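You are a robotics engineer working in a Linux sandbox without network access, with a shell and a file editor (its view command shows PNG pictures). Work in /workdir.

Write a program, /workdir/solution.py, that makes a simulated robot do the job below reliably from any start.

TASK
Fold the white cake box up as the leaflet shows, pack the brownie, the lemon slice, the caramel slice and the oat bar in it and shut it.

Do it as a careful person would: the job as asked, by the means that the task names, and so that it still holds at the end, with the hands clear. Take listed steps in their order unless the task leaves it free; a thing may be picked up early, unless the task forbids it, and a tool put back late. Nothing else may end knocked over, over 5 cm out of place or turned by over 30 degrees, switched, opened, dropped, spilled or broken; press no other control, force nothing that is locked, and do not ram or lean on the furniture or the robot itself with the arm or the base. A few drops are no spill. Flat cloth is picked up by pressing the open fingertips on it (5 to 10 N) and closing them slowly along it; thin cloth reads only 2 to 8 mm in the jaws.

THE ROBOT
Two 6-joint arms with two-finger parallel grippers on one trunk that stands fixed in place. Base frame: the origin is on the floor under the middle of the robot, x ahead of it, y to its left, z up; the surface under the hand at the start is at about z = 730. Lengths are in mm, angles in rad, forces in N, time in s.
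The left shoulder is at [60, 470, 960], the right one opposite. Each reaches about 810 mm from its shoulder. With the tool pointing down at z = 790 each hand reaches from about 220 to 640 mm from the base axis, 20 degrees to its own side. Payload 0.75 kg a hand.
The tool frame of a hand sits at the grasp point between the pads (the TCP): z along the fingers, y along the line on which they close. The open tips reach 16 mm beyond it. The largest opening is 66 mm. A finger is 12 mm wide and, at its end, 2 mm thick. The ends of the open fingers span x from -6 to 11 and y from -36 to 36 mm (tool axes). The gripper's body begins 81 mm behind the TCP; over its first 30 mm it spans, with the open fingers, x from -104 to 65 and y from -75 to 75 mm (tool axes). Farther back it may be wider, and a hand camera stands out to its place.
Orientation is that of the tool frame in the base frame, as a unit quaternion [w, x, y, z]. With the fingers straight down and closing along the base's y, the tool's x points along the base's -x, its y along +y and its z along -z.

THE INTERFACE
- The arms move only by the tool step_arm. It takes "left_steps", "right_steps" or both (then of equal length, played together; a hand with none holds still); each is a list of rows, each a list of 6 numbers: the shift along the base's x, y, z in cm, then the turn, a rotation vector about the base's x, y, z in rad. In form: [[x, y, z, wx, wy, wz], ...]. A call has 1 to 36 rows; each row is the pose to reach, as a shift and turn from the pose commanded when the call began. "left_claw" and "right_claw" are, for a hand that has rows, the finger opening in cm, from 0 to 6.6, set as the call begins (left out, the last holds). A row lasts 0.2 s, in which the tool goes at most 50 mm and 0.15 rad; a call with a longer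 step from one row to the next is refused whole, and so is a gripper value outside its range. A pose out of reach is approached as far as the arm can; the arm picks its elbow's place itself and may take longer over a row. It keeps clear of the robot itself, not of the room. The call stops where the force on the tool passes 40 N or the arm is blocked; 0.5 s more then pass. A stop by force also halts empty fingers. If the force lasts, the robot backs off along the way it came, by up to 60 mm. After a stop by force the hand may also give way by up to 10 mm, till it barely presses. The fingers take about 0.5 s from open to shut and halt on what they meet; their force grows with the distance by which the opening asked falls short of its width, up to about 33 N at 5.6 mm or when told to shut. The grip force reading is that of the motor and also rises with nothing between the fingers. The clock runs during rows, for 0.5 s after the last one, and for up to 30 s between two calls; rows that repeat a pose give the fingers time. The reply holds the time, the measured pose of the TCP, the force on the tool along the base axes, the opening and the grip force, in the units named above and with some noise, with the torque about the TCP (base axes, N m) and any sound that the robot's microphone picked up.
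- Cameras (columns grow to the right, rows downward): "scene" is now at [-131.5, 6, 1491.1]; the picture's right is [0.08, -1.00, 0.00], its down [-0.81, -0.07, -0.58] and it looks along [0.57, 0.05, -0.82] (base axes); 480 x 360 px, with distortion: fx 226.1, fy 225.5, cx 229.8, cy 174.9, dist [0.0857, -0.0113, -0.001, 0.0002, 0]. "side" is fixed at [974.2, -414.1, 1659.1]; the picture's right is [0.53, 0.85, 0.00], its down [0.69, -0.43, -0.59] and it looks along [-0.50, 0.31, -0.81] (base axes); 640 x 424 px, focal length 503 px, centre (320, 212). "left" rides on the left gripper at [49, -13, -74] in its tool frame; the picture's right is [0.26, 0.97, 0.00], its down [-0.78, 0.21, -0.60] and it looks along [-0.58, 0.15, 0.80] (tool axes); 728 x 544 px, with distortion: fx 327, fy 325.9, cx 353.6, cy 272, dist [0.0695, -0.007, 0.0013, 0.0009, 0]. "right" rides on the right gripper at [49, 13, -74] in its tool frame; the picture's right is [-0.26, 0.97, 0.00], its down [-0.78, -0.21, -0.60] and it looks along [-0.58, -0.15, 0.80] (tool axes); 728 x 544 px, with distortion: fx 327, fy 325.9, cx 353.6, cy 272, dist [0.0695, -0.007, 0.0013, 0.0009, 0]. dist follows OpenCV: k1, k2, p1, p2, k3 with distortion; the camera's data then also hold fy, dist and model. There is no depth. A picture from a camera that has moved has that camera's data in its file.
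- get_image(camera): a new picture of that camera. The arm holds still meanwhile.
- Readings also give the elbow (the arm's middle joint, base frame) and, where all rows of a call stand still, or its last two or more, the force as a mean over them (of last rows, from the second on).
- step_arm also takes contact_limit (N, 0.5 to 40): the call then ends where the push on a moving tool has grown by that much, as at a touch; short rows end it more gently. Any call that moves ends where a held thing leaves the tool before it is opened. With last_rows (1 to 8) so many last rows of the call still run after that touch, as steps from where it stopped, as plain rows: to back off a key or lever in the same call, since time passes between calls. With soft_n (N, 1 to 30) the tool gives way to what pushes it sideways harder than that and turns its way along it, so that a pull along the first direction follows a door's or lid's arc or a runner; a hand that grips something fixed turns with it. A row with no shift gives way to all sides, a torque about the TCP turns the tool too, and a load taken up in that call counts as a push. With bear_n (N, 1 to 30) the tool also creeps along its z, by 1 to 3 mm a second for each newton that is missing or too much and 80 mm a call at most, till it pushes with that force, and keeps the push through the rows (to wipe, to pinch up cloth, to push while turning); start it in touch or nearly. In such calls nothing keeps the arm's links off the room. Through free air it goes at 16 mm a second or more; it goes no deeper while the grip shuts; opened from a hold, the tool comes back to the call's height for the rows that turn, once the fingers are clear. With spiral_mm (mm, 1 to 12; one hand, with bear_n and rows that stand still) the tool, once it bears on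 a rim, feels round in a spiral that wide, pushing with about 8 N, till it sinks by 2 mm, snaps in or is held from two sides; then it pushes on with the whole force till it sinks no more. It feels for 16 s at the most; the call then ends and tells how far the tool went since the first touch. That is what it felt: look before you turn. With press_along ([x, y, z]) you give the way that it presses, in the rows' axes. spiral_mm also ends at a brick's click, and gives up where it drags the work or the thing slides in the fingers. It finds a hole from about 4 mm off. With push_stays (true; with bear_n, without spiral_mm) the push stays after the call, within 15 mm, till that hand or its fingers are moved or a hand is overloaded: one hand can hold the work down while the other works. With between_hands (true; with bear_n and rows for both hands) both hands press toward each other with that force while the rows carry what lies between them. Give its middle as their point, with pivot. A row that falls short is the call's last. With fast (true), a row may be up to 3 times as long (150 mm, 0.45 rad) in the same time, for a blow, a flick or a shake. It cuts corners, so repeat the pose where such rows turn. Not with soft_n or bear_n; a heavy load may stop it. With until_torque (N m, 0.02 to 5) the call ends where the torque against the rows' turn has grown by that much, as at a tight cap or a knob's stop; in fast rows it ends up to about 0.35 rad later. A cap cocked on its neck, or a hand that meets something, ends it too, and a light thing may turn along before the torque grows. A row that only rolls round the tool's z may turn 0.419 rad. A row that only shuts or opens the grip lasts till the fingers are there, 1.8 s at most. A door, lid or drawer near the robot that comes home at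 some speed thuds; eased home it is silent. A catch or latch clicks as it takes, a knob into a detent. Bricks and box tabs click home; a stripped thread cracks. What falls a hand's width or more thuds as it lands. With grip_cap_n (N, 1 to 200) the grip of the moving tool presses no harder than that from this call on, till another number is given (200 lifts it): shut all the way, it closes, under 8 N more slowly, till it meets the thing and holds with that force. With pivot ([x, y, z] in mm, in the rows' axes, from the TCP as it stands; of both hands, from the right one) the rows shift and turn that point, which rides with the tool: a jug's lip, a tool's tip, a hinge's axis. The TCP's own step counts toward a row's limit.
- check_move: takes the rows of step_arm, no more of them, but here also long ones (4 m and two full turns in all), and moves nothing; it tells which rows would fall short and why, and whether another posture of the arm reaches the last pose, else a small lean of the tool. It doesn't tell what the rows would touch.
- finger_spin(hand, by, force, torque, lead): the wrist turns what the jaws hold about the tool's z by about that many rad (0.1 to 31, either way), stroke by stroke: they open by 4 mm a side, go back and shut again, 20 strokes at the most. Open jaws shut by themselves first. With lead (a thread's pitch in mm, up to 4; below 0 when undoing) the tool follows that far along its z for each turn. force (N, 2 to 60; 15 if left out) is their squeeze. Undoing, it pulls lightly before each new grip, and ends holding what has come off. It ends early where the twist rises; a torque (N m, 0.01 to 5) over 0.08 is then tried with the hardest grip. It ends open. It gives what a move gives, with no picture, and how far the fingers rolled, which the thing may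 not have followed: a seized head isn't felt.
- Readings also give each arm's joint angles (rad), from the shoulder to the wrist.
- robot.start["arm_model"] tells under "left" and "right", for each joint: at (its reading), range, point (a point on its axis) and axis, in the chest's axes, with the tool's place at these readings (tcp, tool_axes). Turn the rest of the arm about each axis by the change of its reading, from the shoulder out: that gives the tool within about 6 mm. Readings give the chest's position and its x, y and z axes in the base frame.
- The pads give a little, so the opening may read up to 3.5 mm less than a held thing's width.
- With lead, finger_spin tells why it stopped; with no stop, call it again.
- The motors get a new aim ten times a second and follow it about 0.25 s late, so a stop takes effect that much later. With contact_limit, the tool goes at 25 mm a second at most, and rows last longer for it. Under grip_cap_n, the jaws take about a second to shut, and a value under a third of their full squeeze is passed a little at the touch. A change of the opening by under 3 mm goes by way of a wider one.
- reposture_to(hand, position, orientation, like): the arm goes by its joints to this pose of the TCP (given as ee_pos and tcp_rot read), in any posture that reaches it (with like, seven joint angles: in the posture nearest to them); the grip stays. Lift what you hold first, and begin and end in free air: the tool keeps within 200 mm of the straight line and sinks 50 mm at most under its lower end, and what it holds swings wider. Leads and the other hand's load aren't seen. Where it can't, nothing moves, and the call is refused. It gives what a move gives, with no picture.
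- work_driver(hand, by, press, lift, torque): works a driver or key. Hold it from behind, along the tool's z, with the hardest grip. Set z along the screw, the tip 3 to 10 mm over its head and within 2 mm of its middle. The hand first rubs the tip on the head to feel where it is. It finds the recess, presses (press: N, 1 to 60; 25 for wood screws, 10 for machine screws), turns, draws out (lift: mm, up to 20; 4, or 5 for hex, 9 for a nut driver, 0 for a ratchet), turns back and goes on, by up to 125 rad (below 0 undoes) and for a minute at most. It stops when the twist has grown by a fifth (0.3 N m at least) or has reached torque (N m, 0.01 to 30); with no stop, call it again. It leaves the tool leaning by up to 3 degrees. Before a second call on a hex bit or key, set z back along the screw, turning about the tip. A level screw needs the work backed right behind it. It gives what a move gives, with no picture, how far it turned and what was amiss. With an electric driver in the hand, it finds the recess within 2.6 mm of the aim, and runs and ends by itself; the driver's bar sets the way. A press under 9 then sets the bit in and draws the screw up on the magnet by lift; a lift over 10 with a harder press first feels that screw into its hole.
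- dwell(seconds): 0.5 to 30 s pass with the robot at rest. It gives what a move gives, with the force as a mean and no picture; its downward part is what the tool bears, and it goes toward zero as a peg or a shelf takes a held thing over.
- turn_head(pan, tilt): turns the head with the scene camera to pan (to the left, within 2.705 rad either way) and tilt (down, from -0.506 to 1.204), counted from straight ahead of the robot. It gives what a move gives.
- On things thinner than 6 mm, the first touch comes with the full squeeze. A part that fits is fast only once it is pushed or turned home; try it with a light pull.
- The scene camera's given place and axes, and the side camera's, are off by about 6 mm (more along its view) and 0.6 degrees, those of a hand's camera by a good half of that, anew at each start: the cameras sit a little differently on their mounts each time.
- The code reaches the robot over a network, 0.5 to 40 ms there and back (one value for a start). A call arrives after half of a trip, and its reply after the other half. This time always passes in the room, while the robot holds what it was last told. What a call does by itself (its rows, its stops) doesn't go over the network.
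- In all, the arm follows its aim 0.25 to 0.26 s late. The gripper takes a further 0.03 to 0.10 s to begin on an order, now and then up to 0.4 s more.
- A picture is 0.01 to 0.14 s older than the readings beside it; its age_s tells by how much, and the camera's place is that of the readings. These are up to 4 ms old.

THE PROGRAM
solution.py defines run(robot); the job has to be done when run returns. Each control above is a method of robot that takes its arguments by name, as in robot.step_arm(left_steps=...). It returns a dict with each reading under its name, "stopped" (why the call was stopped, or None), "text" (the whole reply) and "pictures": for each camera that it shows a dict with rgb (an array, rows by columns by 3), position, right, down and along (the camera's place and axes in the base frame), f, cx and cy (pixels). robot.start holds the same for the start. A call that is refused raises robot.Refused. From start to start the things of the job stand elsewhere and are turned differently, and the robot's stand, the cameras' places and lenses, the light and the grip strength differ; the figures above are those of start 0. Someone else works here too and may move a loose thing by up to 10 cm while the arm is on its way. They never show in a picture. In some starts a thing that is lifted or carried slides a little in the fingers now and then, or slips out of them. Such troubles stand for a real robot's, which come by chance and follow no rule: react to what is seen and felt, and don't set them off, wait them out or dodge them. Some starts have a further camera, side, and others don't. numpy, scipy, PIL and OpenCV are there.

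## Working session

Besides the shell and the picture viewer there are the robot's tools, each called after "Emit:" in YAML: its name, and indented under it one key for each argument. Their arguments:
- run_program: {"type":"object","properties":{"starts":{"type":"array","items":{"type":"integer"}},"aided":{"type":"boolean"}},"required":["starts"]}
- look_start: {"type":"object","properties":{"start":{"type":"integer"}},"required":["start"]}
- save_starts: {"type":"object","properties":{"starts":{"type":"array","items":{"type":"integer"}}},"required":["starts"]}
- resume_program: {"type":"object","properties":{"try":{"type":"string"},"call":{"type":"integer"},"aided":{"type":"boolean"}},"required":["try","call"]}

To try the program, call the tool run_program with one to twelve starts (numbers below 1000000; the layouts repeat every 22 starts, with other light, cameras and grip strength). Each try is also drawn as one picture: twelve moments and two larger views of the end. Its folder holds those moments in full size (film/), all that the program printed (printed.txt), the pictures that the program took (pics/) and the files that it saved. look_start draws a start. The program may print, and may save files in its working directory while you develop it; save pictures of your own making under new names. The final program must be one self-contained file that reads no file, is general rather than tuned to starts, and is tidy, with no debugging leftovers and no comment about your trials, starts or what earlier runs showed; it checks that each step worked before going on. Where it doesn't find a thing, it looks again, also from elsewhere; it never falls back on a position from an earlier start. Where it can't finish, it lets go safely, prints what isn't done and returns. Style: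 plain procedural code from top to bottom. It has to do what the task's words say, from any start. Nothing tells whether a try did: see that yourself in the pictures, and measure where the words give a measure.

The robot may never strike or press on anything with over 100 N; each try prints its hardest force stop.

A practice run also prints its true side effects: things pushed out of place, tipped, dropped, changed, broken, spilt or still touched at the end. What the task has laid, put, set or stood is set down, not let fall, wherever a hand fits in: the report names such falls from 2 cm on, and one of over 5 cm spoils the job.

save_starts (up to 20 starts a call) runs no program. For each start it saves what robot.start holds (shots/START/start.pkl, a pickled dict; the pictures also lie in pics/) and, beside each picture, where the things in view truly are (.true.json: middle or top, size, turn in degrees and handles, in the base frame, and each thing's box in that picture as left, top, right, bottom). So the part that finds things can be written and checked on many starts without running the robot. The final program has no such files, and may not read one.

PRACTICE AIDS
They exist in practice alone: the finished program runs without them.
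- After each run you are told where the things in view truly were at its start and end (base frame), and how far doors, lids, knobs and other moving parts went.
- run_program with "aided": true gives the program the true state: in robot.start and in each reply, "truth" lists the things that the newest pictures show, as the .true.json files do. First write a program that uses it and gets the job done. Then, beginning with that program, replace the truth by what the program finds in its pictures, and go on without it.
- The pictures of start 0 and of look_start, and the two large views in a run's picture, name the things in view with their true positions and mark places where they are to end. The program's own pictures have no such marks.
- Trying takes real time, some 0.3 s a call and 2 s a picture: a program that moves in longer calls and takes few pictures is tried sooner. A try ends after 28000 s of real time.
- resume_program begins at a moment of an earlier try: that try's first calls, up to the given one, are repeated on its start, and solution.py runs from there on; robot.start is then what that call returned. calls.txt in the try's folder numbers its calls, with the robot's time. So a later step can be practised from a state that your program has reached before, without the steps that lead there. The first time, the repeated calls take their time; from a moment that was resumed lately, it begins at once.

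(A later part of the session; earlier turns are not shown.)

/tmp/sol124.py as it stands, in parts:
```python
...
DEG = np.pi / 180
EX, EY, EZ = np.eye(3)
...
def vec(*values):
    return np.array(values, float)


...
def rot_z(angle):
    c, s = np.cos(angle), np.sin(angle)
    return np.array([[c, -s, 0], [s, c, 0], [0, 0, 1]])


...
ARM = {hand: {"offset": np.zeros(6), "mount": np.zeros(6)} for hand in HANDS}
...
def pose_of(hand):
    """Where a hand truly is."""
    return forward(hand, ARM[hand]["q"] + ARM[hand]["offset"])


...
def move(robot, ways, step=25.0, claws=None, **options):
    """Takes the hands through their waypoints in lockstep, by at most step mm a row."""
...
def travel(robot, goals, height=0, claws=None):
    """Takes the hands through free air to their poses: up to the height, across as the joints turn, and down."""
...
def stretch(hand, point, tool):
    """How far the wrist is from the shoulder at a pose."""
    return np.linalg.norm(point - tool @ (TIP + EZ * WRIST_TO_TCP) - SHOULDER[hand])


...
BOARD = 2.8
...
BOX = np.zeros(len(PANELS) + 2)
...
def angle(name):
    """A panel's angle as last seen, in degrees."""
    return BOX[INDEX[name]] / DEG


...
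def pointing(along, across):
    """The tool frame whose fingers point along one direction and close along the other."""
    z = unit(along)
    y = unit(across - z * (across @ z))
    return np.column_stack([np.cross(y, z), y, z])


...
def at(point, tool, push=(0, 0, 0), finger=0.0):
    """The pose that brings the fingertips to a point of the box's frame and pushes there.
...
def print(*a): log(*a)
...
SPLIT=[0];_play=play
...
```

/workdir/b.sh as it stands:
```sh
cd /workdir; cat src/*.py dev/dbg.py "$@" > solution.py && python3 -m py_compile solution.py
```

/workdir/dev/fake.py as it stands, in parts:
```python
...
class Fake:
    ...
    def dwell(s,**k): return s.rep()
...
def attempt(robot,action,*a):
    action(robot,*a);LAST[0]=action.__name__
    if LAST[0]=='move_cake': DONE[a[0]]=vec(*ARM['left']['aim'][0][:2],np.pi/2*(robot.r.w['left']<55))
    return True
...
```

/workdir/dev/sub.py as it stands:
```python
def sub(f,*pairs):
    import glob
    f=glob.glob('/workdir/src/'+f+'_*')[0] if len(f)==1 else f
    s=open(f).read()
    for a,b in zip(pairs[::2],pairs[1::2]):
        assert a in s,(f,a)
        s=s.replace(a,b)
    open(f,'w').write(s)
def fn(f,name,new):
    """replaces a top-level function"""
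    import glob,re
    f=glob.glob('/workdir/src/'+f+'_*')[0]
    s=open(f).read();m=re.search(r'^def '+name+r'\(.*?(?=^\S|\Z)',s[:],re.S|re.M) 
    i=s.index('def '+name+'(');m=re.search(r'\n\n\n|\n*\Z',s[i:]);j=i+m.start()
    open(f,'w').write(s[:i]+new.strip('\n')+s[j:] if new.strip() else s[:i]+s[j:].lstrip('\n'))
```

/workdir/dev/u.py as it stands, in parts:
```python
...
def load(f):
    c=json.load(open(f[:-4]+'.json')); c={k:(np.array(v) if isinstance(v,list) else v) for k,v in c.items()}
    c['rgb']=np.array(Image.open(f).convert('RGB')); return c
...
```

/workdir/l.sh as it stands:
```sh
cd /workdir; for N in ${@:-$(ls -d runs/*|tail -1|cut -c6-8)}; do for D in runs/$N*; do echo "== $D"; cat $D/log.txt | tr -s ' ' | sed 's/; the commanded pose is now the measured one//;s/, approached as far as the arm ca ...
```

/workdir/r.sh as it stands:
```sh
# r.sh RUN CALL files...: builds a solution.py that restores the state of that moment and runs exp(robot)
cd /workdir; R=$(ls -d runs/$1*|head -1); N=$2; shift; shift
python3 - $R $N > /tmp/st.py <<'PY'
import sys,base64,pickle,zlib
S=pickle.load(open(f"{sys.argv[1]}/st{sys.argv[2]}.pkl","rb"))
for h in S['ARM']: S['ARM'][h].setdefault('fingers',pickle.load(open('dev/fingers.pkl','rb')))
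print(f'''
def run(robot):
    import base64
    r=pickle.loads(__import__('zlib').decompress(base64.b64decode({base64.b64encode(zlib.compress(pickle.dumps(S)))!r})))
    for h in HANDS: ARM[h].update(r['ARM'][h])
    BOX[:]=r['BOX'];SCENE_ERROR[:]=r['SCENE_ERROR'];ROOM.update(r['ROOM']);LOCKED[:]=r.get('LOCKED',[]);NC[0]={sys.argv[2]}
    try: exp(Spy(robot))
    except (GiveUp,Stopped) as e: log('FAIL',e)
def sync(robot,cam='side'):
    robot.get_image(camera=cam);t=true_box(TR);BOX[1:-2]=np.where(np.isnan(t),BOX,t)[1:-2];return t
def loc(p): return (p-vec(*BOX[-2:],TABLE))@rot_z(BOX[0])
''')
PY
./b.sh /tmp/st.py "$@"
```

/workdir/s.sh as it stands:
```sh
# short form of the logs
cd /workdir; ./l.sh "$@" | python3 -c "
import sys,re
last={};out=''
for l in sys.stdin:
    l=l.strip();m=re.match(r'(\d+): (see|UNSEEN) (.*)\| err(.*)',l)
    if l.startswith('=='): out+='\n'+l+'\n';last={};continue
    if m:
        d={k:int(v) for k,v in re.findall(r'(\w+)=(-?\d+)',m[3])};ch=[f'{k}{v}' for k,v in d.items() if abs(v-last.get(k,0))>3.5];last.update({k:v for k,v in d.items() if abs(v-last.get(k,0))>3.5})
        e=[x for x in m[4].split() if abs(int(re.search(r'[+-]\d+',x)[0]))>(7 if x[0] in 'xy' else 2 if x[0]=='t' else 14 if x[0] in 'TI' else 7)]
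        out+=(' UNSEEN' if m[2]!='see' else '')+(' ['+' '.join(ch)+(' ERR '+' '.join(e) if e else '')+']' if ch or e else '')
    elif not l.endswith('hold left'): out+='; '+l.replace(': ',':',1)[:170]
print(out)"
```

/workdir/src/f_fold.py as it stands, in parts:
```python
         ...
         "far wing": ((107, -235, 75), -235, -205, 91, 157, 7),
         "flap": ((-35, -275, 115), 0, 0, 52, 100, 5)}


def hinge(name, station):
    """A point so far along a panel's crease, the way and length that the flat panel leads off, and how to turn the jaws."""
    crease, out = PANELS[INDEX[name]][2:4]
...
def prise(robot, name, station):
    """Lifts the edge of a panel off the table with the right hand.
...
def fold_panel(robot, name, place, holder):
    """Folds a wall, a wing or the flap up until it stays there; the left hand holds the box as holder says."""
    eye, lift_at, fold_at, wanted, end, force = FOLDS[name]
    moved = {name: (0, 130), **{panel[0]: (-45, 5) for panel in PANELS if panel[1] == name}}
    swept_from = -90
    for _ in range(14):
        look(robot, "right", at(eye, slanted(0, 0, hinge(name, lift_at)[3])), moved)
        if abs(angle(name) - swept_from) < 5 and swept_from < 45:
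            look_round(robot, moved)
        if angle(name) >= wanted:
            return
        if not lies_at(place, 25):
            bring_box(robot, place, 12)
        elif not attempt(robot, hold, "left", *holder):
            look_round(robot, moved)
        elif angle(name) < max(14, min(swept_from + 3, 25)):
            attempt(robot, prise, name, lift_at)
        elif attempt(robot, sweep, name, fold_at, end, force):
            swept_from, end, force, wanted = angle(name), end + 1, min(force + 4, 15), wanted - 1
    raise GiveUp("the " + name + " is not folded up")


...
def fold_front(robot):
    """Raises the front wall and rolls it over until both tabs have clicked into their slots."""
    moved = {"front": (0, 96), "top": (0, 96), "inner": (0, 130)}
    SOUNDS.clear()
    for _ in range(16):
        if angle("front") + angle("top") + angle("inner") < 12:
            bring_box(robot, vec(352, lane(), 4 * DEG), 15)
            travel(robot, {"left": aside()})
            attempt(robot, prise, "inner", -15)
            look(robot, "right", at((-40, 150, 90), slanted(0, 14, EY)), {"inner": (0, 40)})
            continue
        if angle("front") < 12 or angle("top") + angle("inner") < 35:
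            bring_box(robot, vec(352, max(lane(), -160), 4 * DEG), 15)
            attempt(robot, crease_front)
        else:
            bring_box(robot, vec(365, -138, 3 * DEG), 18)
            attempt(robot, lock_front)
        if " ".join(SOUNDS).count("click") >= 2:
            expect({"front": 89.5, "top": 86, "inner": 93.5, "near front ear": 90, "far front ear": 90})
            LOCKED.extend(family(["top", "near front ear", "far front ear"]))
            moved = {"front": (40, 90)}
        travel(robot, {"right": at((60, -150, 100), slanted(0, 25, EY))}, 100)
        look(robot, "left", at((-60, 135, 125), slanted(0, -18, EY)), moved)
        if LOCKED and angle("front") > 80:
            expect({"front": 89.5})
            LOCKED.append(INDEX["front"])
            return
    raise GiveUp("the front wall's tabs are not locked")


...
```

Emit:
resume_program:
  try: "124_start258"
  call: 248
  aided: true

```text
start 258: the program ran to its end; ended at 723 s after 22 calls; force stops 0; side effects: none; picture: runs/140_start258/film.png
truly, at the start (base frame, mm): white cake box middle [351.0, -55.0, 731.0], turned 166.0 degrees; brownie middle [683.0, 221.0, 746.0], turned 96.0 degrees; white cake box inside top [351.0, -57.0, 733.0], turned 166.0 degrees; lemon slice middle [611.0, 210.0, 744.0], turned 91.0 degrees; caramel slice middle [540.0, 204.0, 745.0], turned 89.0 degrees; oat bar middle [467.0, 206.0, 745.0], turned 95.0 degrees; white cake box back wall middle [324.0, -164.0, 731.0], turned to -0.0 degrees (shut 90.0, open 0.0); white cake box inner wall middle [393.0, 110.0, 731.0], turned to -0.0 degrees (shut 90.0, open 0.0); white cake box wall top middle [386.0, 82.0, 731.0], turned to -0.0 degrees (shut 90.0, open 0.0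); white cake box right front ear middle [256.0, 85.0, 731.0], turned to -0.0 degrees (shut 90.0, open 0.0); white cake box left back ear middle [448.0, -194.0, 731.0], turned to 0.0 degrees (shut 90.0, open 0.0); white cake box left side middle [475.0, -86.0, 731.0], turned to 0.0 degrees (shut 90.0, open 0.0); white cake box right back ear middle [201.0, -132.0, 731.0], turned to 0.0 degrees (shut 90.0, open 0.0); white cake box front wall middle [379.0, 54.0, 731.0], turned to -0.0 degrees (shut 90.0, open 0.0); white cake box right side middle [228.0, -24.0, 731.0], turned to 0.0 degrees (shut 90.0, open 0.0); chimney biscuit middle [468.0, 428.0, 766.0], turned -90.0 degrees
truly, at the end (base frame, mm): white cake box middle [352.0, -160.0, 732.0], turned -174.0 degrees; brownie middle [683.0, 221.0, 746.0], turned 96.0 degrees; white cake box inside top [352.0, -162.0, 733.0], turned -174.0 degrees; lemon slice middle [611.0, 210.0, 744.0], turned 91.0 degrees; caramel slice middle [540.0, 204.0, 745.0], turned 89.0 degrees; oat bar middle [467.0, 206.0, 745.0], turned 95.0 degrees; white cake box inner wall middle [335.0, 8.0, 738.0], turned to 15.5 degrees (shut 90.0, open 0.0); white cake box wall top middle [338.0, -20.0, 732.0], turned to -0.3 degrees (shut 90.0, open 0.0); white cake box right front ear middle [270.0, -84.0, 758.0], turned to 88.1 degrees (shut 90.0, open 0.0); white cake box front wall middle [341.0, -49.0, 732.0], turned to 0.0 degrees (shut 90.0, open 0.0); white cake box left front ear middle [416.0, -68.0, 758.0], turned to 86.0 degrees (shut 90.0, open 0.0); white cake box right side middle [250.0, -171.0, 757.0], turned to 87.6 degrees (shut 90.0, open 0.0); white cake box left side middle [454.0, -150.0, 757.0], turned to 88.2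 degrees (shut 90.0, open 0.0); white cake box right back ear middle [287.0, -253.0, 758.0], turned to 84.7 degrees (shut 90.0, open 0.0); white cake box left back ear middle [434.0, -238.0, 758.0], turned to 85.8 degrees (shut 90.0, open 0.0); white cake box back wall middle [363.0, -272.0, 731.0], turned to 0.0 degrees (shut 90.0, open 0.0)
truly, parts that move: white cake box back wall turns from 90 (shut) to 0 (open) degrees: -0 at the start, -0.2 to 0.1 on the way, 0 at the end; white cake box inner wall turns from 90 (shut) to 0 (open) degrees: -0 at the start, -0 to 37.3 on the way, 15.5 at the end; white cake box wall top turns from 90 (shut) to 0 (open) degrees: -0 at the start, -0.3 to 8.7 on the way, -0.3 at the end; white cake box right front ear turns from 90 (shut) to 0 (open) degrees: -0 at the start, -27.8 to 150.6 on the way, 88.1 at the end; white cake box left back ear turns from 90 (shut) to 0 (open) degrees: 0 at the start, -11.8 to 149.7 on the way, 85.8 at the end; white cake box left side turns from 90 (shut) to 0 (open) degrees: 0 at the start, 0 to 90.1 on the way, 88.2 at the end; white cake box right back ear turns from 90 (shut) to 0 (open) degrees: 0 at the start, -27.8 to 148.4 on the way, 84.7 at the end; white cake box front wall turns from 90 (shut) to 0 (open) degrees: -0 at the start, -0.1 to 0.1 on the way, 0 at the end
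```

```bash
cd /workdir && ./s.sh
```

```text
== runs/140_start258
; 249:prise inner [th4 I8 Sn87 Efn88 Ebn85 Sf88 Eff87 Ebf86 x346 y-155]; 260:prise inner [T5 y-164]; 270:crease_front; 270:FAIL ok
```

```bash
cd /workdir && cat > /tmp/k2.py <<'EOF'
def exp(robot):
    TRACE.append('right');SPLIT[:]=[6,20];WATCH[0]='Sn x'
    BOX[-2:]=415,-151
    prise(robot,'near wall',-70)
EOF
./r.sh 124_start258 175 /tmp/k2.py
```

```text
(no output)
```

Emit:
resume_program:
  try: "124_start258"
  call: 175
  aided: true

```text
start 258: the program ran to its end; ended at 461 s after 23 calls; force stops 0; side effects: bake box front is still touched; picture: runs/141_start258/film.png
truly, at the start (base frame, mm): white cake box middle [351.0, -55.0, 731.0], turned 166.0 degrees; brownie middle [683.0, 221.0, 746.0], turned 96.0 degrees; white cake box inside top [351.0, -57.0, 733.0], turned 166.0 degrees; lemon slice middle [611.0, 210.0, 744.0], turned 91.0 degrees; caramel slice middle [540.0, 204.0, 745.0], turned 89.0 degrees; oat bar middle [467.0, 206.0, 745.0], turned 95.0 degrees; white cake box back wall middle [324.0, -164.0, 731.0], turned to -0.0 degrees (shut 90.0, open 0.0); white cake box inner wall middle [393.0, 110.0, 731.0], turned to -0.0 degrees (shut 90.0, open 0.0); white cake box wall top middle [386.0, 82.0, 731.0], turned to -0.0 degrees (shut 90.0, open 0.0); white cake box right front ear middle [256.0, 85.0, 731.0], turned to -0.0 degrees (shut 90.0, open 0.0); white cake box left back ear middle [448.0, -194.0, 731.0], turned to 0.0 degrees (shut 90.0, open 0.0); white cake box left side middle [475.0, -86.0, 731.0], turned to 0.0 degrees (shut 90.0, open 0.0); white cake box right back ear middle [201.0, -132.0, 731.0], turned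 to 0.0 degrees (shut 90.0, open 0.0); white cake box front wall middle [379.0, 54.0, 731.0], turned to -0.0 degrees (shut 90.0, open 0.0); white cake box right side middle [228.0, -24.0, 731.0], turned to 0.0 degrees (shut 90.0, open 0.0); chimney biscuit middle [468.0, 428.0, 766.0], turned -90.0 degrees
truly, at the end (base frame, mm): white cake box middle [420.0, -144.0, 731.0], turned -179.0 degrees; brownie middle [683.0, 221.0, 746.0], turned 96.0 degrees; white cake box inside top [420.0, -146.0, 733.0], turned -179.0 degrees; lemon slice middle [611.0, 210.0, 744.0], turned 91.0 degrees; caramel slice middle [540.0, 204.0, 745.0], turned 89.0 degrees; oat bar middle [467.0, 206.0, 745.0], turned 95.0 degrees; white cake box front wall middle [419.0, -32.0, 731.0], turned to -0.0 degrees (shut 90.0, open 0.0); white cake box wall top middle [419.0, -3.0, 731.0], turned to 0.8 degrees (shut 90.0, open 0.0); white cake box right back ear middle [295.0, -257.0, 733.0], turned to 0.4 degrees (shut 90.0, open 0.0); white cake box inner wall middle [419.0, 25.0, 732.0], turned to -0.0 degrees (shut 90.0, open 0.0); white cake box right side middle [293.0, -146.0, 733.0], turned to 2.7 degrees (shut 90.0, open 0.0); white cake box left front ear middle [528.0, -31.0, 757.0], turned to -11.6 degrees (shut 90.0, open 0.0); white cake box right front ear middle [292.0, -33.0, 733.0], turned to 1.2 degrees (shut 90.0, open 0.0); white cake box left side middle [523.0, -143.0, 757.0], turned to 87.7 degrees (shut 90.0, open 0.0); white cake box back wall middle [422.0, -256.0, 732.0], turned to 0.0 degrees (shut 90.0, open 0.0); white cake box right lid wing middle [306.0, -368.0, 732.0], turned to 0.3 degrees (shut 90.0, open 0.0)
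truly, parts that move: white cake box back wall turns from 90 (shut) to 0 (open) degrees: -0 at the start, -0 to 0.2 on the way, 0 at the end; white cake box inner wall turns from 90 (shut) to 0 (open) degrees: -0 at the start, -0 to -0 on the way, -0 at the end; white cake box wall top turns from 90 (shut) to 0 (open) degrees: -0 at the start, -0 to 0.8 on the way, 0.8 at the end; white cake box right front ear turns from 90 (shut) to 0 (open) degrees: -0 at the start, -0 to 1.2 on the way, 1.2 at the end; white cake box left back ear turns from 90 (shut) to 0 (open) degrees: 0 at the start, 0 to 0 on the way, 0 at the end; white cake box left side turns from 90 (shut) to 0 (open) degrees: 0 at the start, 0 to 87.7 on the way, 87.7 at the end; white cake box right back ear turns from 90 (shut) to 0 (open) degrees: 0 at the start, 0 to 0.4 on the way, 0.4 at the end; white cake box front wall turns from 90 (shut) to 0 (open) degrees: -0 at the start, -0.1 to -0 on the way, -0 at the end
```

```bash
cd /workdir && ./l.sh
```

```text
== runs/141_start258
176: r [ 284.6 -220.9 8.8] w65.9 g0.1 F[1.3 0.1 2.6] z[ 3.3 -0.2]
177: Sn0 x420 r:w66
178: r [ 285.9 -219.4 1.3] w65.8 g0.1 F[-1.7 -1.2 26.4] z[ 3.1 -0.1]
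179: Sn0 x420 r:w66
180: r [ 285.9 -219.7 0.8] w53.8 g9.0 F[-7. -1. 27.2] z[ 2.8 -0.6]
181: Sn0 x420 r:w54
182: r [ 287.8 -219.5 1.9] w50.3 g9.4 F[-6.3 -0.7 24.9] z[0.3 0. ]
183: Sn2 x420 r:w50
184: r [ 288.2 -219.5 6.3] w49.6 g15.0 F[-5.7 -2.7 23.2] z[-9.4 0.2]
185: Sn12 x420 r:w50
186: r [ 288.8 -219.4 8.8] w49.1 g14.0 F[-8.5 -2.8 26.3] z[-14.9 0.1]
187: Sn18 x420 r:w49
188: r [ 291.5 -219.2 10.3] w45.4 g0.1 F[-4.2 0.9 26.9] z[-19.1 0.1]
189: Sn3 x420 r:w45
190: r [ 294.4 -219.3 11.1] w40.6 g0.1 F[-6.1 -0.7 22.1] z[-23.6 0.2]
191: Sn3 x420 r:w41
192: r [ 296.9 -219.1 15.8] w40.9 g0.0 F[-3.1 -0.5 17.5] z[-34. 0.4]
193: Sn3 x420 r:w41
194: r [ 296.9 -219.1 15.9] w40.9 g0.1 F[-2.4 0.4 15.8] z[-34.1 0.4]
195: r [ 289.7 -220.6 22.7] w56.1 g0.0 F[ 4.5 4.2 -5.1] z[-35.5 -0. ]
196: Sn3 x420 r:w56
197: r [ 277.6 -220.6 31.1] w65.9 g0.0 F[ 4.3 4.2 -4.1] z[ 3. -0.1]
198: Sn3 x420 r:w66
```

```bash
cd /workdir && python3 - <<'EOF'
import sys;sys.path.insert(0,'dev')
from sub import *
fn('f','prise','''def prise(robot, name, station):
    """Lifts the edge of a panel off the table with the right hand.

    One fingertip slides along the table up to the edge, and the other pins the card beside the crease.
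    The jaws then squeeze, and the hand tips over the pinning finger.
    """
    def pose(lean, force=0, inward=0, height=0, outside=0, leverage=1, opening=None):
        point, tool, push = at(pin + height * EZ + outside * out, pointing(out * np.tan(lean * DEG) - EZ, across),
                               -force * EZ - inward * out, -(out @ across) * (opening or span) / 2)
        return point, tool, push * vec(1, 1, 1, leverage, leverage, leverage)

    crease, out, length, across = hinge(name, station)
    pin, span = crease + BOARD * EZ - 5 * out, length * np.cos(angle(name) * DEG) + 5
    level = -3 / span / DEG
    force = np.interp(stretch("right", *pose(0)[:2]), (270, 420), (19, 24))
    travel(robot, {"right": pose(level - 2, 0, 0, 10, 8)}, 60, {"right": span})
    move(robot, {"right": [pose(level - 2, 5, 0, 2, 8, 0), pose(level - 2, 5, 4, 2, -3, 0), pose(level - 2, 5, 4, 2, -3, 0),
                           pose(level - 1, force / 2, 2, 1, -2, 0), pose(level, force, 2, 0, -2, 0)]}, 2.5)
    move(robot, {"right": [pose(level, force, 2, 0, -2, 0.2)] * 4}, claws={"right": span - 10}, grip_cap_n=10)
    span = ARM["right"]["width"]
    pin = pin + out * ((pose_of("right")[0] - pose(level)[0]) @ rot_z(BOX[0]) @ out)
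    move(robot, {"right": [pose(0, force, 5)] * 2}, 4)
    move(robot, {"right": [pose(lean, np.interp(lean, (24, 38), (force, 16)), np.interp(lean, (24, 38), (5, 2)))
                           for lean in np.r_[0:12:2, 12:24:0.75, 24:39:2]]}, 8, grip_cap_n=16)
    robot.dwell(seconds=2)
    move(robot, {"right": [pose(38, height=4)]}, claws={"right": span + 2})
    move(robot, {"right": [pose(38, height=6, opening=66), pose(level, height=30, opening=66)]}, 30, {"right": 66},
         grip_cap_n=200)
''')
EOF
./r.sh 124_start258 175 /tmp/k2.py
```

```text
(no output)
```

Emit:
resume_program:
  try: "124_start258"
  call: 175
  aided: true

```text
start 258: the program ran to its end; ended at 462 s after 23 calls; force stops 0; side effects: bake box front is still touched; picture: runs/142_start258/film.png
truly, at the start (base frame, mm): white cake box middle [351.0, -55.0, 731.0], turned 166.0 degrees; brownie middle [683.0, 221.0, 746.0], turned 96.0 degrees; white cake box inside top [351.0, -57.0, 733.0], turned 166.0 degrees; lemon slice middle [611.0, 210.0, 744.0], turned 91.0 degrees; caramel slice middle [540.0, 204.0, 745.0], turned 89.0 degrees; oat bar middle [467.0, 206.0, 745.0], turned 95.0 degrees; white cake box back wall middle [324.0, -164.0, 731.0], turned to -0.0 degrees (shut 90.0, open 0.0); white cake box inner wall middle [393.0, 110.0, 731.0], turned to -0.0 degrees (shut 90.0, open 0.0); white cake box wall top middle [386.0, 82.0, 731.0], turned to -0.0 degrees (shut 90.0, open 0.0); white cake box right front ear middle [256.0, 85.0, 731.0], turned to -0.0 degrees (shut 90.0, open 0.0); white cake box left back ear middle [448.0, -194.0, 731.0], turned to 0.0 degrees (shut 90.0, open 0.0); white cake box left side middle [475.0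, -86.0, 731.0], turned to 0.0 degrees (shut 90.0, open 0.0); white cake box right back ear middle [201.0, -132.0, 731.0], turned to 0.0 degrees (shut 90.0, open 0.0); white cake box front wall middle [379.0, 54.0, 731.0], turned to -0.0 degrees (shut 90.0, open 0.0); white cake box right side middle [228.0, -24.0, 731.0], turned to 0.0 degrees (shut 90.0, open 0.0); chimney biscuit middle [468.0, 428.0, 766.0], turned -90.0 degrees
truly, at the end (base frame, mm): white cake box middle [421.0, -144.0, 731.0], turned -179.0 degrees; brownie middle [683.0, 221.0, 746.0], turned 96.0 degrees; white cake box inside top [421.0, -146.0, 733.0], turned -179.0 degrees; lemon slice middle [611.0, 210.0, 744.0], turned 91.0 degrees; caramel slice middle [540.0, 204.0, 745.0], turned 89.0 degrees; oat bar middle [467.0, 206.0, 745.0], turned 95.0 degrees; white cake box front wall middle [419.0, -32.0, 731.0], turned to -0.0 degrees (shut 90.0, open 0.0); white cake box wall top middle [419.0, -3.0, 731.0], turned to 0.8 degrees (shut 90.0, open 0.0); white cake box right back ear middle [295.0, -257.0, 732.0], turned to 0.4 degrees (shut 90.0, open 0.0); white cake box inner wall middle [419.0, 25.0, 732.0], turned to -0.0 degrees (shut 90.0, open 0.0); white cake box right side middle [293.0, -146.0, 732.0], turned to 0.1 degrees (shut 90.0, open 0.0); white cake box left front ear middle [528.0, -31.0, 757.0], turned to -11.6 degrees (shut 90.0, open 0.0); white cake box right front ear middle [292.0, -33.0, 732.0], turned to 1.1 degrees (shut 90.0, open 0.0); white cake box left side middle [523.0, -143.0, 757.0], turned to 87.7 degrees (shut 90.0, open 0.0); white cake box back wall middle [422.0, -256.0, 732.0], turned to 0.0 degrees (shut 90.0, open 0.0); white cake box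 right lid wing middle [306.0, -368.0, 732.0], turned to 0.3 degrees (shut 90.0, open 0.0)
truly, parts that move: white cake box back wall turns from 90 (shut) to 0 (open) degrees: -0 at the start, -0 to 0.1 on the way, 0 at the end; white cake box inner wall turns from 90 (shut) to 0 (open) degrees: -0 at the start, -0 to -0 on the way, -0 at the end; white cake box wall top turns from 90 (shut) to 0 (open) degrees: -0 at the start, -0 to 0.8 on the way, 0.8 at the end; white cake box right front ear turns from 90 (shut) to 0 (open) degrees: -0 at the start, -0 to 1.2 on the way, 1.1 at the end; white cake box left back ear turns from 90 (shut) to 0 (open) degrees: 0 at the start, 0 to 0 on the way, 0 at the end; white cake box left side turns from 90 (shut) to 0 (open) degrees: 0 at the start, 0 to 87.7 on the way, 87.7 at the end; white cake box right back ear turns from 90 (shut) to 0 (open) degrees: 0 at the start, 0 to 0.4 on the way, 0.4 at the end; white cake box front wall turns from 90 (shut) to 0 (open) degrees: -0 at the start, -0.1 to -0 on the way, -0 at the end
```

```bash
cd /workdir && ./l.sh; cat > /tmp/k3.py <<'EOF'
def exp(robot):
    TRACE.append('right');SPLIT[:]=[10,20];WATCH[0]='Sf x'
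    prise(robot,'far wall',-70)
EOF
./r.sh 124_start258 65 /tmp/k3.py
```

```text
== runs/142_start258
176: r [ 280.2 -221.3 9.4] w56.1 g0.1 F[ 2. -0.5 2.8] z[ 4.8 -0.3]
177: Sn0 x420 r:w56
178: r [ 282.4 -218.6 0.7] w56.4 g2.2 F[-12. -2.8 28.1] z[ 2.5 -0.6]
179: Sn0 x420 r:w56
180: r [ 287.1 -218.6 0.7] w47.9 g4.4 F[-7.1 -1.2 26.7] z[ 2.8 -0.3]
181: Sn0 x420 r:w48
182: r [ 286.9 -218.3 2.1] w48.1 g4.4 F[-7.5 -1.9 23.2] z[ 0.2 -0. ]
183: Sn3 x420 r:w48
184: r [ 287.5 -217.9 6.2] w47.6 g3.9 F[-8.6 -2.4 23.6] z[-9.3 -0.1]
185: Sn12 x420 r:w48
186: r [ 289.1 -218.3 8.2] w44.9 g0.0 F[-8.9 -1.3 25. ] z[-15. -0.1]
187: Sn0 x420 r:w45
188: r [ 289.7 -218. 10. ] w44.5 g0.0 F[-9.6 -1.1 26.2] z[-18.8 -0. ]
189: Sn0 x420 r:w44
190: r [ 290.8 -218.1 12.3] w44.1 g0.0 F[-10.1 -1.8 26.3] z[-24.2 -0.1]
191: Sn0 x420 r:w44
192: r [ 293.7 -217.8 16.6] w44.2 g0.1 F[-5. -0.9 21.7] z[-34.5 -0.1]
193: Sn0 x420 r:w44
194: r [ 293.9 -217.8 16.6] w44.2 g0.1 F[-6.3 -1.5 20.9] z[-34.7 -0.1]
195: r [ 291.2 -221.6 21.4] w50.5 g0.1 F[ 5. 4.6 -5.1] z[-35.3 0.3]
196: Sn0 x421 r:w50
197: r [ 276.3 -220.7 30.7] w66.1 g0.0 F[ 3.5 3.6 -4.3] z[ 2.9 -0.2]
198: Sn0 x421 r:w66
```

Emit:
resume_program:
  try: "124_start258"
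  call: 65
  aided: true

```text
start 258: the program ran to its end; ended at 204 s after 19 calls; force stops 0; side effects: bake box front is still touched; picture: runs/143_start258/film.png
truly, at the start (base frame, mm): white cake box middle [351.0, -55.0, 731.0], turned 166.0 degrees; brownie middle [683.0, 221.0, 746.0], turned 96.0 degrees; white cake box inside top [351.0, -57.0, 733.0], turned 166.0 degrees; lemon slice middle [611.0, 210.0, 744.0], turned 91.0 degrees; caramel slice middle [540.0, 204.0, 745.0], turned 89.0 degrees; oat bar middle [467.0, 206.0, 745.0], turned 95.0 degrees; white cake box back wall middle [324.0, -164.0, 731.0], turned to -0.0 degrees (shut 90.0, open 0.0); white cake box inner wall middle [393.0, 110.0, 731.0], turned to -0.0 degrees (shut 90.0, open 0.0); white cake box wall top middle [386.0, 82.0, 731.0], turned to -0.0 degrees (shut 90.0, open 0.0); white cake box right front ear middle [256.0, 85.0, 731.0], turned to -0.0 degrees (shut 90.0, open 0.0); white cake box left back ear middle [448.0, -194.0, 731.0], turned to 0.0 degrees (shut 90.0, open 0.0); white cake box left side middle [475.0, -86.0, 731.0], turned to 0.0 degrees (shut 90.0, open 0.0); white cake box right back ear middle [201.0, -132.0, 731.0], turned to 0.0 degrees (shut 90.0, open 0.0); white cake box front wall middle [379.0, 54.0, 731.0], turned to -0.0 degrees (shut 90.0, open 0.0); white cake box right side middle [228.0, -24.0, 731.0], turned to 0.0 degrees (shut 90.0, open 0.0); chimney biscuit middle [468.0, 428.0, 766.0], turned -90.0 degrees
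truly, at the end (base frame, mm): white cake box middle [384.0, -145.0, 731.0], turned 178.0 degrees; brownie middle [683.0, 221.0, 746.0], turned 96.0 degrees; white cake box inside top [384.0, -147.0, 733.0], turned 178.0 degrees; lemon slice middle [611.0, 210.0, 744.0], turned 91.0 degrees; caramel slice middle [540.0, 204.0, 745.0], turned 89.0 degrees; oat bar middle [467.0, 206.0, 745.0], turned 95.0 degrees; white cake box front wall middle [388.0, -33.0, 731.0], turned to -0.0 degrees (shut 90.0, open 0.0); white cake box wall top middle [389.0, -4.0, 731.0], turned to 0.5 degrees (shut 90.0, open 0.0); white cake box inner wall middle [390.0, 24.0, 732.0], turned to -0.0 degrees (shut 90.0, open 0.0); white cake box left back ear middle [506.0, -262.0, 733.0], turned to 0.1 degrees (shut 90.0, open 0.0); white cake box left side middle [511.0, -150.0, 733.0], turned to 4.3 degrees (shut 90.0, open 0.0); white cake box right front ear middle [261.0, -28.0, 732.0], turned to 0.1 degrees (shut 90.0, open 0.0); white cake box left front ear middle [515.0, -38.0, 733.0], turned to 0.0 degrees (shut 90.0, open 0.0); white cake box back wall middle [380.0, -258.0, 732.0], turned to 0.1 degrees (shut 90.0, open 0.0); white cake box right side middle [257.0, -141.0, 732.0], turned to 0.1 degrees (shut 90.0, open 0.0); white cake box left lid wing middle [492.0, -372.0, 732.0], turned to 0.2 degrees (shut 90.0, open 0.0)
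truly, parts that move: white cake box back wall turns from 90 (shut) to 0 (open) degrees: -0 at the start, -0 to 0.1 on the way, 0.1 at the end; white cake box inner wall turns from 90 (shut) to 0 (open) degrees: -0 at the start, -0 to -0 on the way, -0 at the end; white cake box wall top turns from 90 (shut) to 0 (open) degrees: -0 at the start, -0 to 0.5 on the way, 0.5 at the end; white cake box right front ear turns from 90 (shut) to 0 (open) degrees: -0 at the start, -0 to 0.1 on the way, 0.1 at the end; white cake box left back ear turns from 90 (shut) to 0 (open) degrees: 0 at the start, 0 to 0.1 on the way, 0.1 at the end; white cake box left side turns from 90 (shut) to 0 (open) degrees: 0 at the start, 0 to 18.5 on the way, 4.3 at the end; white cake box right back ear turns from 90 (shut) to 0 (open) degrees: 0 at the start, 0 to 0 on the way, 0 at the end; white cake box front wall turns from 90 (shut) to 0 (open) degrees: -0 at the start, -0.1 to -0 on the way, -0 at the end
```

```bash
cd /workdir && ./l.sh
```

```text
== runs/143_start258
66: r [ 509.8 -224.2 10.4] w56.1 g0.0 F[0.8 1.1 2.5] z[-5. 0.2]
67: Sf0 x386 r:w56
68: r [ 500.2 -225.9 0.7] w56.9 g2.9 F[12. 3.7 14.5] z[-2.9 0.4]
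69: Sf0 x385 r:w57
70: r [ 500.3 -226.1 0.5] w56.8 g9.4 F[-3.2 -5.3 24.3] z[-3. 0.3]
71: Sf0 x385 r:w57
72: r [ 500.1 -225.9 1.9] w56.8 g9.0 F[14.6 3. 15.8] z[-0.2 0.4]
73: Sf3 x385 r:w57
74: r [ 498.7 -226.7 8.7] w55.6 g13.4 F[14.1 3.3 17.7] z[13.4 -0.8]
75: Sf18 x385 r:w56
76: r [ 496.2 -227.6 10.6] w44.9 g0.1 F[12.9 3.9 15.4] z[20.4 -1.3]
77: Sf4 x384 r:w45
78: r [ 493.1 -227.2 17.1] w45.5 g0.1 F[ 5.6 0.9 11.5] z[34.5 -1.5]
79: Sf4 x384 r:w46
80: r [ 492.9 -227. 17. ] w45.1 g0.0 F[ 5.8 0.5 10.5] z[34.5 -1.4]
81: r [ 493.7 -222. 24.6] w59.1 g0.1 F[ 0.4 -0.9 -4.5] z[35.3 -1.4]
82: Sf4 x384 r:w59
83: r [ 504.5 -223.6 31.7] w65.8 g0.1 F[-8.1 -4.6 2.2] z[-2.6 0.1]
84: Sf4 x384 r:w66
```

```bash
cd /workdir && python3 - <<'EOF'
import sys;sys.path.insert(0,'dev')
from sub import *
fn('f','prise','''def prise(robot, name, station, inside=5):
    """Lifts the edge of a panel off the table with the right hand.

    One fingertip pins the card beside the crease, the other closes on the panel's edge,
    and the hand tips over the first one.
    """
    def pose(lean, opening, force=0, height=0, inward=0, leverage=1):
        point, tool, push = at(pin + height * EZ, pointing(out * np.tan(lean * DEG) - EZ, across),
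                               -force * EZ - inward * out, -(out @ across) * opening / 2)
        return point, tool, push * vec(1, 1, 1, leverage, leverage, leverage)

    crease, out, length, across = hinge(name, station)
    pin, span = crease + BOARD * EZ - inside * out, length * np.cos(angle(name) * DEG) + inside - 1
    level, wide = -2.6 / span / DEG, min(span + 9, 66)
    force = np.interp(stretch("right", *pose(0, span)[:2]), (270, 420), (17, 22))
    travel(robot, {"right": pose(level, wide, 0, 8)}, 60, {"right": wide})
    move(robot, {"right": [pose(level, wide), pose(level, wide, 10, leverage=0), pose(level, wide, force, leverage=0.4)]}, 3)
    move(robot, {"right": [pose(level, span, force, 0, 2, 0.4)] * 6}, 4, {"right": span - 14}, grip_cap_n=13)
    move(robot, {"right": [pose(lean, span, force + 4, 0, 4) for lean in (0, 2, 4, 6)]}, 4)
    move(robot, {"right": [pose(lean, span, np.interp(lean, (24, 38), (force + 4, 16)), 0, np.interp(lean, (24, 38), (4, 2)))
                           for lean in np.r_[6:24, 24:39:2]]}, 8, grip_cap_n=24)
    robot.dwell(seconds=2)
    move(robot, {"right": [pose(38, span, 0, 4)]}, claws={"right": min(span + 2, 66)})
    move(robot, {"right": [pose(38, 66, 0, 6), pose(level, 66, 0, 30)]}, 30, {"right": 66}, grip_cap_n=200)
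''')
EOF
sed -i 's/\[10,20\]/[5,20]/' /tmp/k3.py; ./r.sh 124_start258 65 /tmp/k3.py
```

```text
(no output)
```

Emit:
resume_program:
  try: "124_start258"
  call: 65
  aided: true

```text
start 258: the program ran to its end; ended at 204 s after 25 calls; force stops 0; side effects: bake box front is still touched; picture: runs/144_start258/film.png
truly, at the start (base frame, mm): white cake box middle [351.0, -55.0, 731.0], turned 166.0 degrees; brownie middle [683.0, 221.0, 746.0], turned 96.0 degrees; white cake box inside top [351.0, -57.0, 733.0], turned 166.0 degrees; lemon slice middle [611.0, 210.0, 744.0], turned 91.0 degrees; caramel slice middle [540.0, 204.0, 745.0], turned 89.0 degrees; oat bar middle [467.0, 206.0, 745.0], turned 95.0 degrees; white cake box back wall middle [324.0, -164.0, 731.0], turned to -0.0 degrees (shut 90.0, open 0.0); white cake box inner wall middle [393.0, 110.0, 731.0], turned to -0.0 degrees (shut 90.0, open 0.0); white cake box wall top middle [386.0, 82.0, 731.0], turned to -0.0 degrees (shut 90.0, open 0.0); white cake box right front ear middle [256.0, 85.0, 731.0], turned to -0.0 degrees (shut 90.0, open 0.0); white cake box left back ear middle [448.0, -194.0, 731.0], turned to 0.0 degrees (shut 90.0, open 0.0); white cake box left side middle [475.0, -86.0, 731.0], turned to 0.0 degrees (shut 90.0, open 0.0); white cake box right back ear middle [201.0, -132.0, 731.0], turned to 0.0 degrees (shut 90.0, open 0.0); white cake box front wall middle [379.0, 54.0, 731.0], turned to -0.0 degrees (shut 90.0, open 0.0); white cake box right side middle [228.0, -24.0, 731.0], turned to 0.0 degrees (shut 90.0, open 0.0); chimney biscuit middle [468.0, 428.0, 766.0], turned -90.0 degrees
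truly, at the end (base frame, mm): white cake box middle [384.0, -145.0, 731.0], turned 178.0 degrees; brownie middle [683.0, 221.0, 746.0], turned 96.0 degrees; white cake box inside top [383.0, -147.0, 733.0], turned 178.0 degrees; lemon slice middle [611.0, 210.0, 744.0], turned 91.0 degrees; caramel slice middle [540.0, 204.0, 745.0], turned 89.0 degrees; oat bar middle [467.0, 206.0, 745.0], turned 95.0 degrees; white cake box front wall middle [388.0, -33.0, 731.0], turned to -0.0 degrees (shut 90.0, open 0.0); white cake box wall top middle [389.0, -4.0, 731.0], turned to 0.6 degrees (shut 90.0, open 0.0); white cake box inner wall middle [390.0, 24.0, 732.0], turned to -0.0 degrees (shut 90.0, open 0.0); white cake box left back ear middle [506.0, -262.0, 732.0], turned to 0.1 degrees (shut 90.0, open 0.0); white cake box left side middle [511.0, -150.0, 732.0], turned to 0.1 degrees (shut 90.0, open 0.0); white cake box right front ear middle [261.0, -28.0, 732.0], turned to 0.3 degrees (shut 90.0, open 0.0); white cake box left front ear middle [515.0, -38.0, 732.0], turned to 0.0 degrees (shut 90.0, open 0.0); white cake box back wall middle [379.0, -257.0, 732.0], turned to 0.1 degrees (shut 90.0, open 0.0); white cake box right side middle [256.0, -140.0, 732.0], turned to 0.3 degrees (shut 90.0, open 0.0); white cake box left lid wing middle [491.0, -372.0, 732.0], turned to 0.2 degrees (shut 90.0, open 0.0)
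truly, parts that move: white cake box back wall turns from 90 (shut) to 0 (open) degrees: -0 at the start, -0 to 0.2 on the way, 0.1 at the end; white cake box inner wall turns from 90 (shut) to 0 (open) degrees: -0 at the start, -0 to -0 on the way, -0 at the end; white cake box wall top turns from 90 (shut) to 0 (open) degrees: -0 at the start, -0 to 0.6 on the way, 0.6 at the end; white cake box right front ear turns from 90 (shut) to 0 (open) degrees: -0 at the start, -0 to 0.4 on the way, 0.3 at the end; white cake box left back ear turns from 90 (shut) to 0 (open) degrees: 0 at the start, 0 to 0.1 on the way, 0.1 at the end; white cake box left side turns from 90 (shut) to 0 (open) degrees: 0 at the start, 0 to 10 on the way, 0.1 at the end; white cake box right back ear turns from 90 (shut) to 0 (open) degrees: 0 at the start, 0 to 0 on the way, 0 at the end; white cake box front wall turns from 90 (shut) to 0 (open) degrees: -0 at the start, -0.1 to -0 on the way, -0 at the end
```

```bash
cd /workdir && ./l.sh
```

```text
== runs/144_start258
66: r [ 504.4 -223.6 8.5] w65.9 g0.1 F[-1.7 -0.1 2.4] z[-2.7 0. ]
67: Sf0 x386 r:w66
68: r [ 505.5 -222.6 0.7] w65.7 g0.0 F[-4.4 -2.9 24.3] z[-2.6 0.3]
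69: Sf0 x386 r:w66
70: r [ 501.5 -222.9 0.9] w58.3 g12.3 F[13.1 5. 13. ] z[-2.2 0.6]
71: Sf0 x386 r:w58
72: r [ 501. -222.8 5.3] w57.7 g11.7 F[15.6 6. 17.2] z[6. 0.2]
73: Sf10 x386 r:w58
74: r [ 499.5 -225.3 5.5] w43.3 g0.0 F[12.5 3.5 16.7] z[ 9.4 -0.4]
75: Sf0 x384 r:w43
76: r [ 497. -225.4 7. ] w40.0 g0.2 F[12.3 4.7 17.7] z[13.7 -0.6]
77: Sf0 x384 r:w40
78: r [ 496.3 -225.5 8.7] w39.7 g0.0 F[13.2 5.5 16.5] z[18.4 -1. ]
79: Sf0 x384 r:w40
80: r [ 495.4 -226. 10.9] w39.7 g0.0 F[12.3 5.3 13.2] z[24.3 -1.2]
81: Sf0 x384 r:w40
82: r [ 493.2 -225.8 14.9] w40.1 g0.0 F[6.7 2.8 8.5] z[32.8 -1.5]
83: Sf0 x384 r:w40
84: r [ 492.4 -225.8 15.4] w40.1 g0.1 F[6.3 1.4 9.3] z[34.5 -1.4]
85: Sf0 x384 r:w40
86: r [ 492.2 -225.6 15.5] w40.2 g0.2 F[5.6 1.9 9.3] z[34.7 -1.4]
87: r [ 494.6 -223.8 23.6] w57.0 g0.0 F[-0.6 -0.2 -4.3] z[35.2 -1.4]
88: Sf0 x384 r:w57
89: r [ 505.7 -224.1 32.7] w66.1 g0.0 F[-8.1 -3.9 1.8] z[-2.3 0.2]
90: Sf0 x384 r:w66
```

```bash
cd /workdir && python3 - <<'EOF'
import pickle,glob
s=pickle.load(open(glob.glob('shots/*/start.pkl')[0],'rb'))
m=s['arm_model']['right']
for k in m: print(k, [ (j['range']) for j in m[k]] if k=='joints' else '')
EOF
cat > /tmp/k4.py <<'EOF'
_h=hinge
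def hinge(n,s):
    c,o,l,a=_h(n,s);return c,o,l,-a
def exp(robot):
    TRACE.append('right');SPLIT[:]=[7,20];WATCH[0]='Wf x'
    prise(robot,'far wing',-235)
EOF
./r.sh 124_start258 65 /tmp/k4.py
```

```text
at 
range 
point 
axis 
slides 
tcp 
tool_axes 
```

Emit:
resume_program:
  try: "124_start258"
  call: 65
  aided: true

```text
start 258: the program ran to its end; ended at 205 s after 26 calls; force stops 0; side effects: bake box front is still touched; bake box lid is still touched; picture: runs/145_start258/film.png
truly, at the start (base frame, mm): white cake box middle [351.0, -55.0, 731.0], turned 166.0 degrees; brownie middle [683.0, 221.0, 746.0], turned 96.0 degrees; white cake box inside top [351.0, -57.0, 733.0], turned 166.0 degrees; lemon slice middle [611.0, 210.0, 744.0], turned 91.0 degrees; caramel slice middle [540.0, 204.0, 745.0], turned 89.0 degrees; oat bar middle [467.0, 206.0, 745.0], turned 95.0 degrees; white cake box back wall middle [324.0, -164.0, 731.0], turned to -0.0 degrees (shut 90.0, open 0.0); white cake box inner wall middle [393.0, 110.0, 731.0], turned to -0.0 degrees (shut 90.0, open 0.0); white cake box wall top middle [386.0, 82.0, 731.0], turned to -0.0 degrees (shut 90.0, open 0.0); white cake box right front ear middle [256.0, 85.0, 731.0], turned to -0.0 degrees (shut 90.0, open 0.0); white cake box left back ear middle [448.0, -194.0, 731.0], turned to 0.0 degrees (shut 90.0, open 0.0); white cake box left side middle [475.0, -86.0, 731.0], turned to 0.0 degrees (shut 90.0, open 0.0); white cake box right back ear middle [201.0, -132.0, 731.0], turned to 0.0 degrees (shut 90.0, open 0.0); white cake box front wall middle [379.0, 54.0, 731.0], turned to -0.0 degrees (shut 90.0, open 0.0); white cake box right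 side middle [228.0, -24.0, 731.0], turned to 0.0 degrees (shut 90.0, open 0.0); chimney biscuit middle [468.0, 428.0, 766.0], turned -90.0 degrees
truly, at the end (base frame, mm): white cake box middle [385.0, -145.0, 732.0], turned 178.0 degrees; brownie middle [683.0, 221.0, 746.0], turned 96.0 degrees; white cake box inside top [385.0, -147.0, 733.0], turned 178.0 degrees; lemon slice middle [611.0, 210.0, 744.0], turned 91.0 degrees; caramel slice middle [540.0, 204.0, 745.0], turned 89.0 degrees; oat bar middle [467.0, 206.0, 745.0], turned 95.0 degrees; white cake box front wall middle [389.0, -33.0, 731.0], turned to 0.1 degrees (shut 90.0, open 0.0); white cake box left lid wing middle [494.0, -371.0, 732.0], turned to 0.4 degrees (shut 90.0, open 0.0); white cake box wall top middle [390.0, -4.0, 731.0], turned to 0.6 degrees (shut 90.0, open 0.0); white cake box inner wall middle [391.0, 24.0, 732.0], turned to -0.0 degrees (shut 90.0, open 0.0); white cake box lid middle [378.0, -364.0, 731.0], turned to 0.4 degrees (shut 90.0, open 0.0); white cake box right front ear middle [262.0, -28.0, 732.0], turned to 0.1 degrees (shut 90.0, open 0.0); white cake box left back ear middle [508.0, -261.0, 732.0], turned to -0.0 degrees (shut 90.0, open 0.0); white cake box left front ear middle [516.0, -37.0, 732.0], turned to 0.2 degrees (shut 90.0, open 0.0); white cake box lid flap middle [374.0, -467.0, 732.0], turned to 0.4 degrees (shut 90.0, open 0.0); white cake box back wall middle [381.0, -257.0, 732.0], turned to -0.5 degrees (shut 90.0, open 0.0)
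truly, parts that move: white cake box back wall turns from 90 (shut) to 0 (open) degrees: -0 at the start, -0.5 to -0 on the way, -0.5 at the end; white cake box inner wall turns from 90 (shut) to 0 (open) degrees: -0 at the start, -0 to -0 on the way, -0 at the end; white cake box wall top turns from 90 (shut) to 0 (open) degrees: -0 at the start, -0 to 0.6 on the way, 0.6 at the end; white cake box right front ear turns from 90 (shut) to 0 (open) degrees: -0 at the start, -0 to 0.1 on the way, 0.1 at the end; white cake box left back ear turns from 90 (shut) to 0 (open) degrees: 0 at the start, 0 to 0 on the way, -0 at the end; white cake box left side turns from 90 (shut) to 0 (open) degrees: 0 at the start, 0 to 0 on the way, 0 at the end; white cake box right back ear turns from 90 (shut) to 0 (open) degrees: 0 at the start, 0 to 0 on the way, 0 at the end; white cake box front wall turns from 90 (shut) to 0 (open) degrees: -0 at the start, -0 to 0.1 on the way, 0.1 at the end
```

```bash
cd /workdir && ./l.sh
```

```text
== runs/145_start258
66: r [ 492.6 -248.1 72.5] w56.1 g0.0 F[ 7.9 4.9 -3. ] z[-0.4 -0. ]
67: Wf0 x386 r:w56
68: r [ 494. -282.3 68.6] w56.1 g0.1 F[ 9.2 4.4 -3.3] z[-1. -0.1]
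69: Wf0 x386 r:w56
70: r [ 494.5 -314.3 66.5] w56.1 g0.0 F[ 8.7 4. -3.2] z[-1.7 -0.4]
71: Wf0 x386 r:w56
72: r [ 493.7 -347. 63.4] w56.1 g0.0 F[ 8.7 2.6 -3.1] z[-2.5 0.2]
73: Wf0 x386 r:w56
74: r [ 491. -378.3 60.3] w56.1 g0.1 F[ 9.1 2.1 -3.7] z[-3.3 0. ]
75: Wf0 x386 r:w56
76: r [ 489.6 -388.2 7.9] w56.1 g0.0 F[-2.5 -0.6 1.6] z[-3.4 0. ]
77: Wf0 x386 r:w56
78: r [ 490.4 -387.5 1.3] w55.3 g0.1 F[-1.2 0.1 26.3] z[-3.2 0.3]
79: Wf0 x386 r:w55
80: r [ 487.9 -387.4 1.7] w48.2 g12.7 F[13.5 0.9 12.7] z[-2.8 0.2]
81: Wf0 x386 r:w48
82: r [ 486.3 -387.9 5. ] w48.0 g11.9 F[14.1 1.4 17.9] z[ 6. -0.]
83: Wf10 x386 r:w48
84: r [ 480.3 -388.5 5.4] w31.5 g0.1 F[10.1 0.9 19.4] z[10.5 -0.5]
85: Wf0 x385 r:w32
86: r [ 479.8 -389.2 7.6] w31.1 g0.0 F[11.4 1.4 18.3] z[17.6 -1.3]
87: Wf0 x385 r:w31
88: r [ 478.6 -388.2 12.4] w30.8 g0.2 F[ 6.3 -1.3 7.7] z[25.4 -0.7]
89: Wf0 x385 r:w31
90: right hand out of reach: row 1 (row 1: joint 6 at its end (1 is at the shoulder); short by 8.0 mm and 0.0 rad)
90: r [ 478.2 -387.9 12.2] w30.5 g0.2 F[ 6.6 -2.8 9.8] z[25.8 -0.7]
91: Wf0 x385 r:w30
91: FAIL out of reach
```

```bash
cd /workdir && python3 - <<'EOF'
import sys;sys.path.insert(0,'dev')
from sub import *
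fn('f','prise','''def prise(robot, name, station, turn):
    """Lifts the edge of a panel off the table with the right hand.

    One fingertip pins the card beside the crease, the other closes on the panel's edge,
    and the hand tips over the first one. The pinch is varied from turn to turn.
    """
    def pose(lean, opening, force=0, height=0, inward=0, leverage=1):
        point, tool, push = at(pin + height * EZ, pointing(out * np.tan(lean * DEG) - EZ, across),
                               -force * EZ - inward * out, -(out @ across) * opening / 2)
        return point, tool, push * vec(1, 1, 1, leverage, leverage, leverage)

    crease, out, length, across = hinge(name, station)
    inside, dip, squeeze = PINCHES[(turn + int(out.sum() > 0)) % len(PINCHES)]
    pin, span = crease + BOARD * EZ - inside * out, length * np.cos(angle(name) * DEG) + inside - 1
    level, wide = -dip / span / DEG, min(span + 9, 66)
    force = np.interp(stretch("right", *pose(0, span)[:2]), (270, 420), (17, 22))
    travel(robot, {"right": pose(level, wide, 0, 8)}, 60, {"right": wide})
    move(robot, {"right": [pose(level, wide), pose(level, wide, 10, leverage=0), pose(level, wide, force, leverage=0.4)]}, 3)
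    move(robot, {"right": [pose(level, span, force, 0, 2, 0.4)] * 6}, 4, {"right": span - 13}, grip_cap_n=13)
    move(robot, {"right": [pose(lean, span, force + 3, 0, 4) for lean in (0, 3)]}, 8)
    move(robot, {"right": [pose(lean, span, np.interp(lean, (24, 40), (force + 3, 14)), 0, np.interp(lean, (24, 40), (4, 3)))
                           for lean in np.r_[4:12:2, 12:24, 24:41:2]]}, 8, grip_cap_n=squeeze)
    robot.dwell(seconds=2)
    move(robot, {"right": [pose(40, span, 0, 4)]}, claws={"right": span + 2})
    move(robot, {"right": [pose(40, 66, 0, 6), pose(level, 66, 0, 30)]}, 30, {"right": 66}, grip_cap_n=200)
''')
sub('f','''100, 5)}
''','''100, 5)}

# Ways to pinch a flat panel: how far inside the crease it is pinned, how far the other fingertip dips, and the squeeze.
PINCHES = ((2, 2.6, 20), (6, 3.3, 16), (6, 2.9, 14))
''','for _ in range(14):','for turn in range(16):','attempt(robot, prise, name, lift_at)','attempt(robot, prise, name, lift_at, turn)',
'for _ in range(16):','for turn in range(20):','"inner", -15)','"inner", -15, turn)','vec(365, -138, 3 * DEG), 18)','vec(365, -138, 3 * DEG), 12)')
EOF
./b.sh; timeout 500 python3 dev/fake.py 6 2>&1 | tail -3
```

```text
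gap lock_front<fold_front -9.45 6
left reach move_cake<pack 588.13 6
left reach cakes_in_box<pack 590.74 6
```

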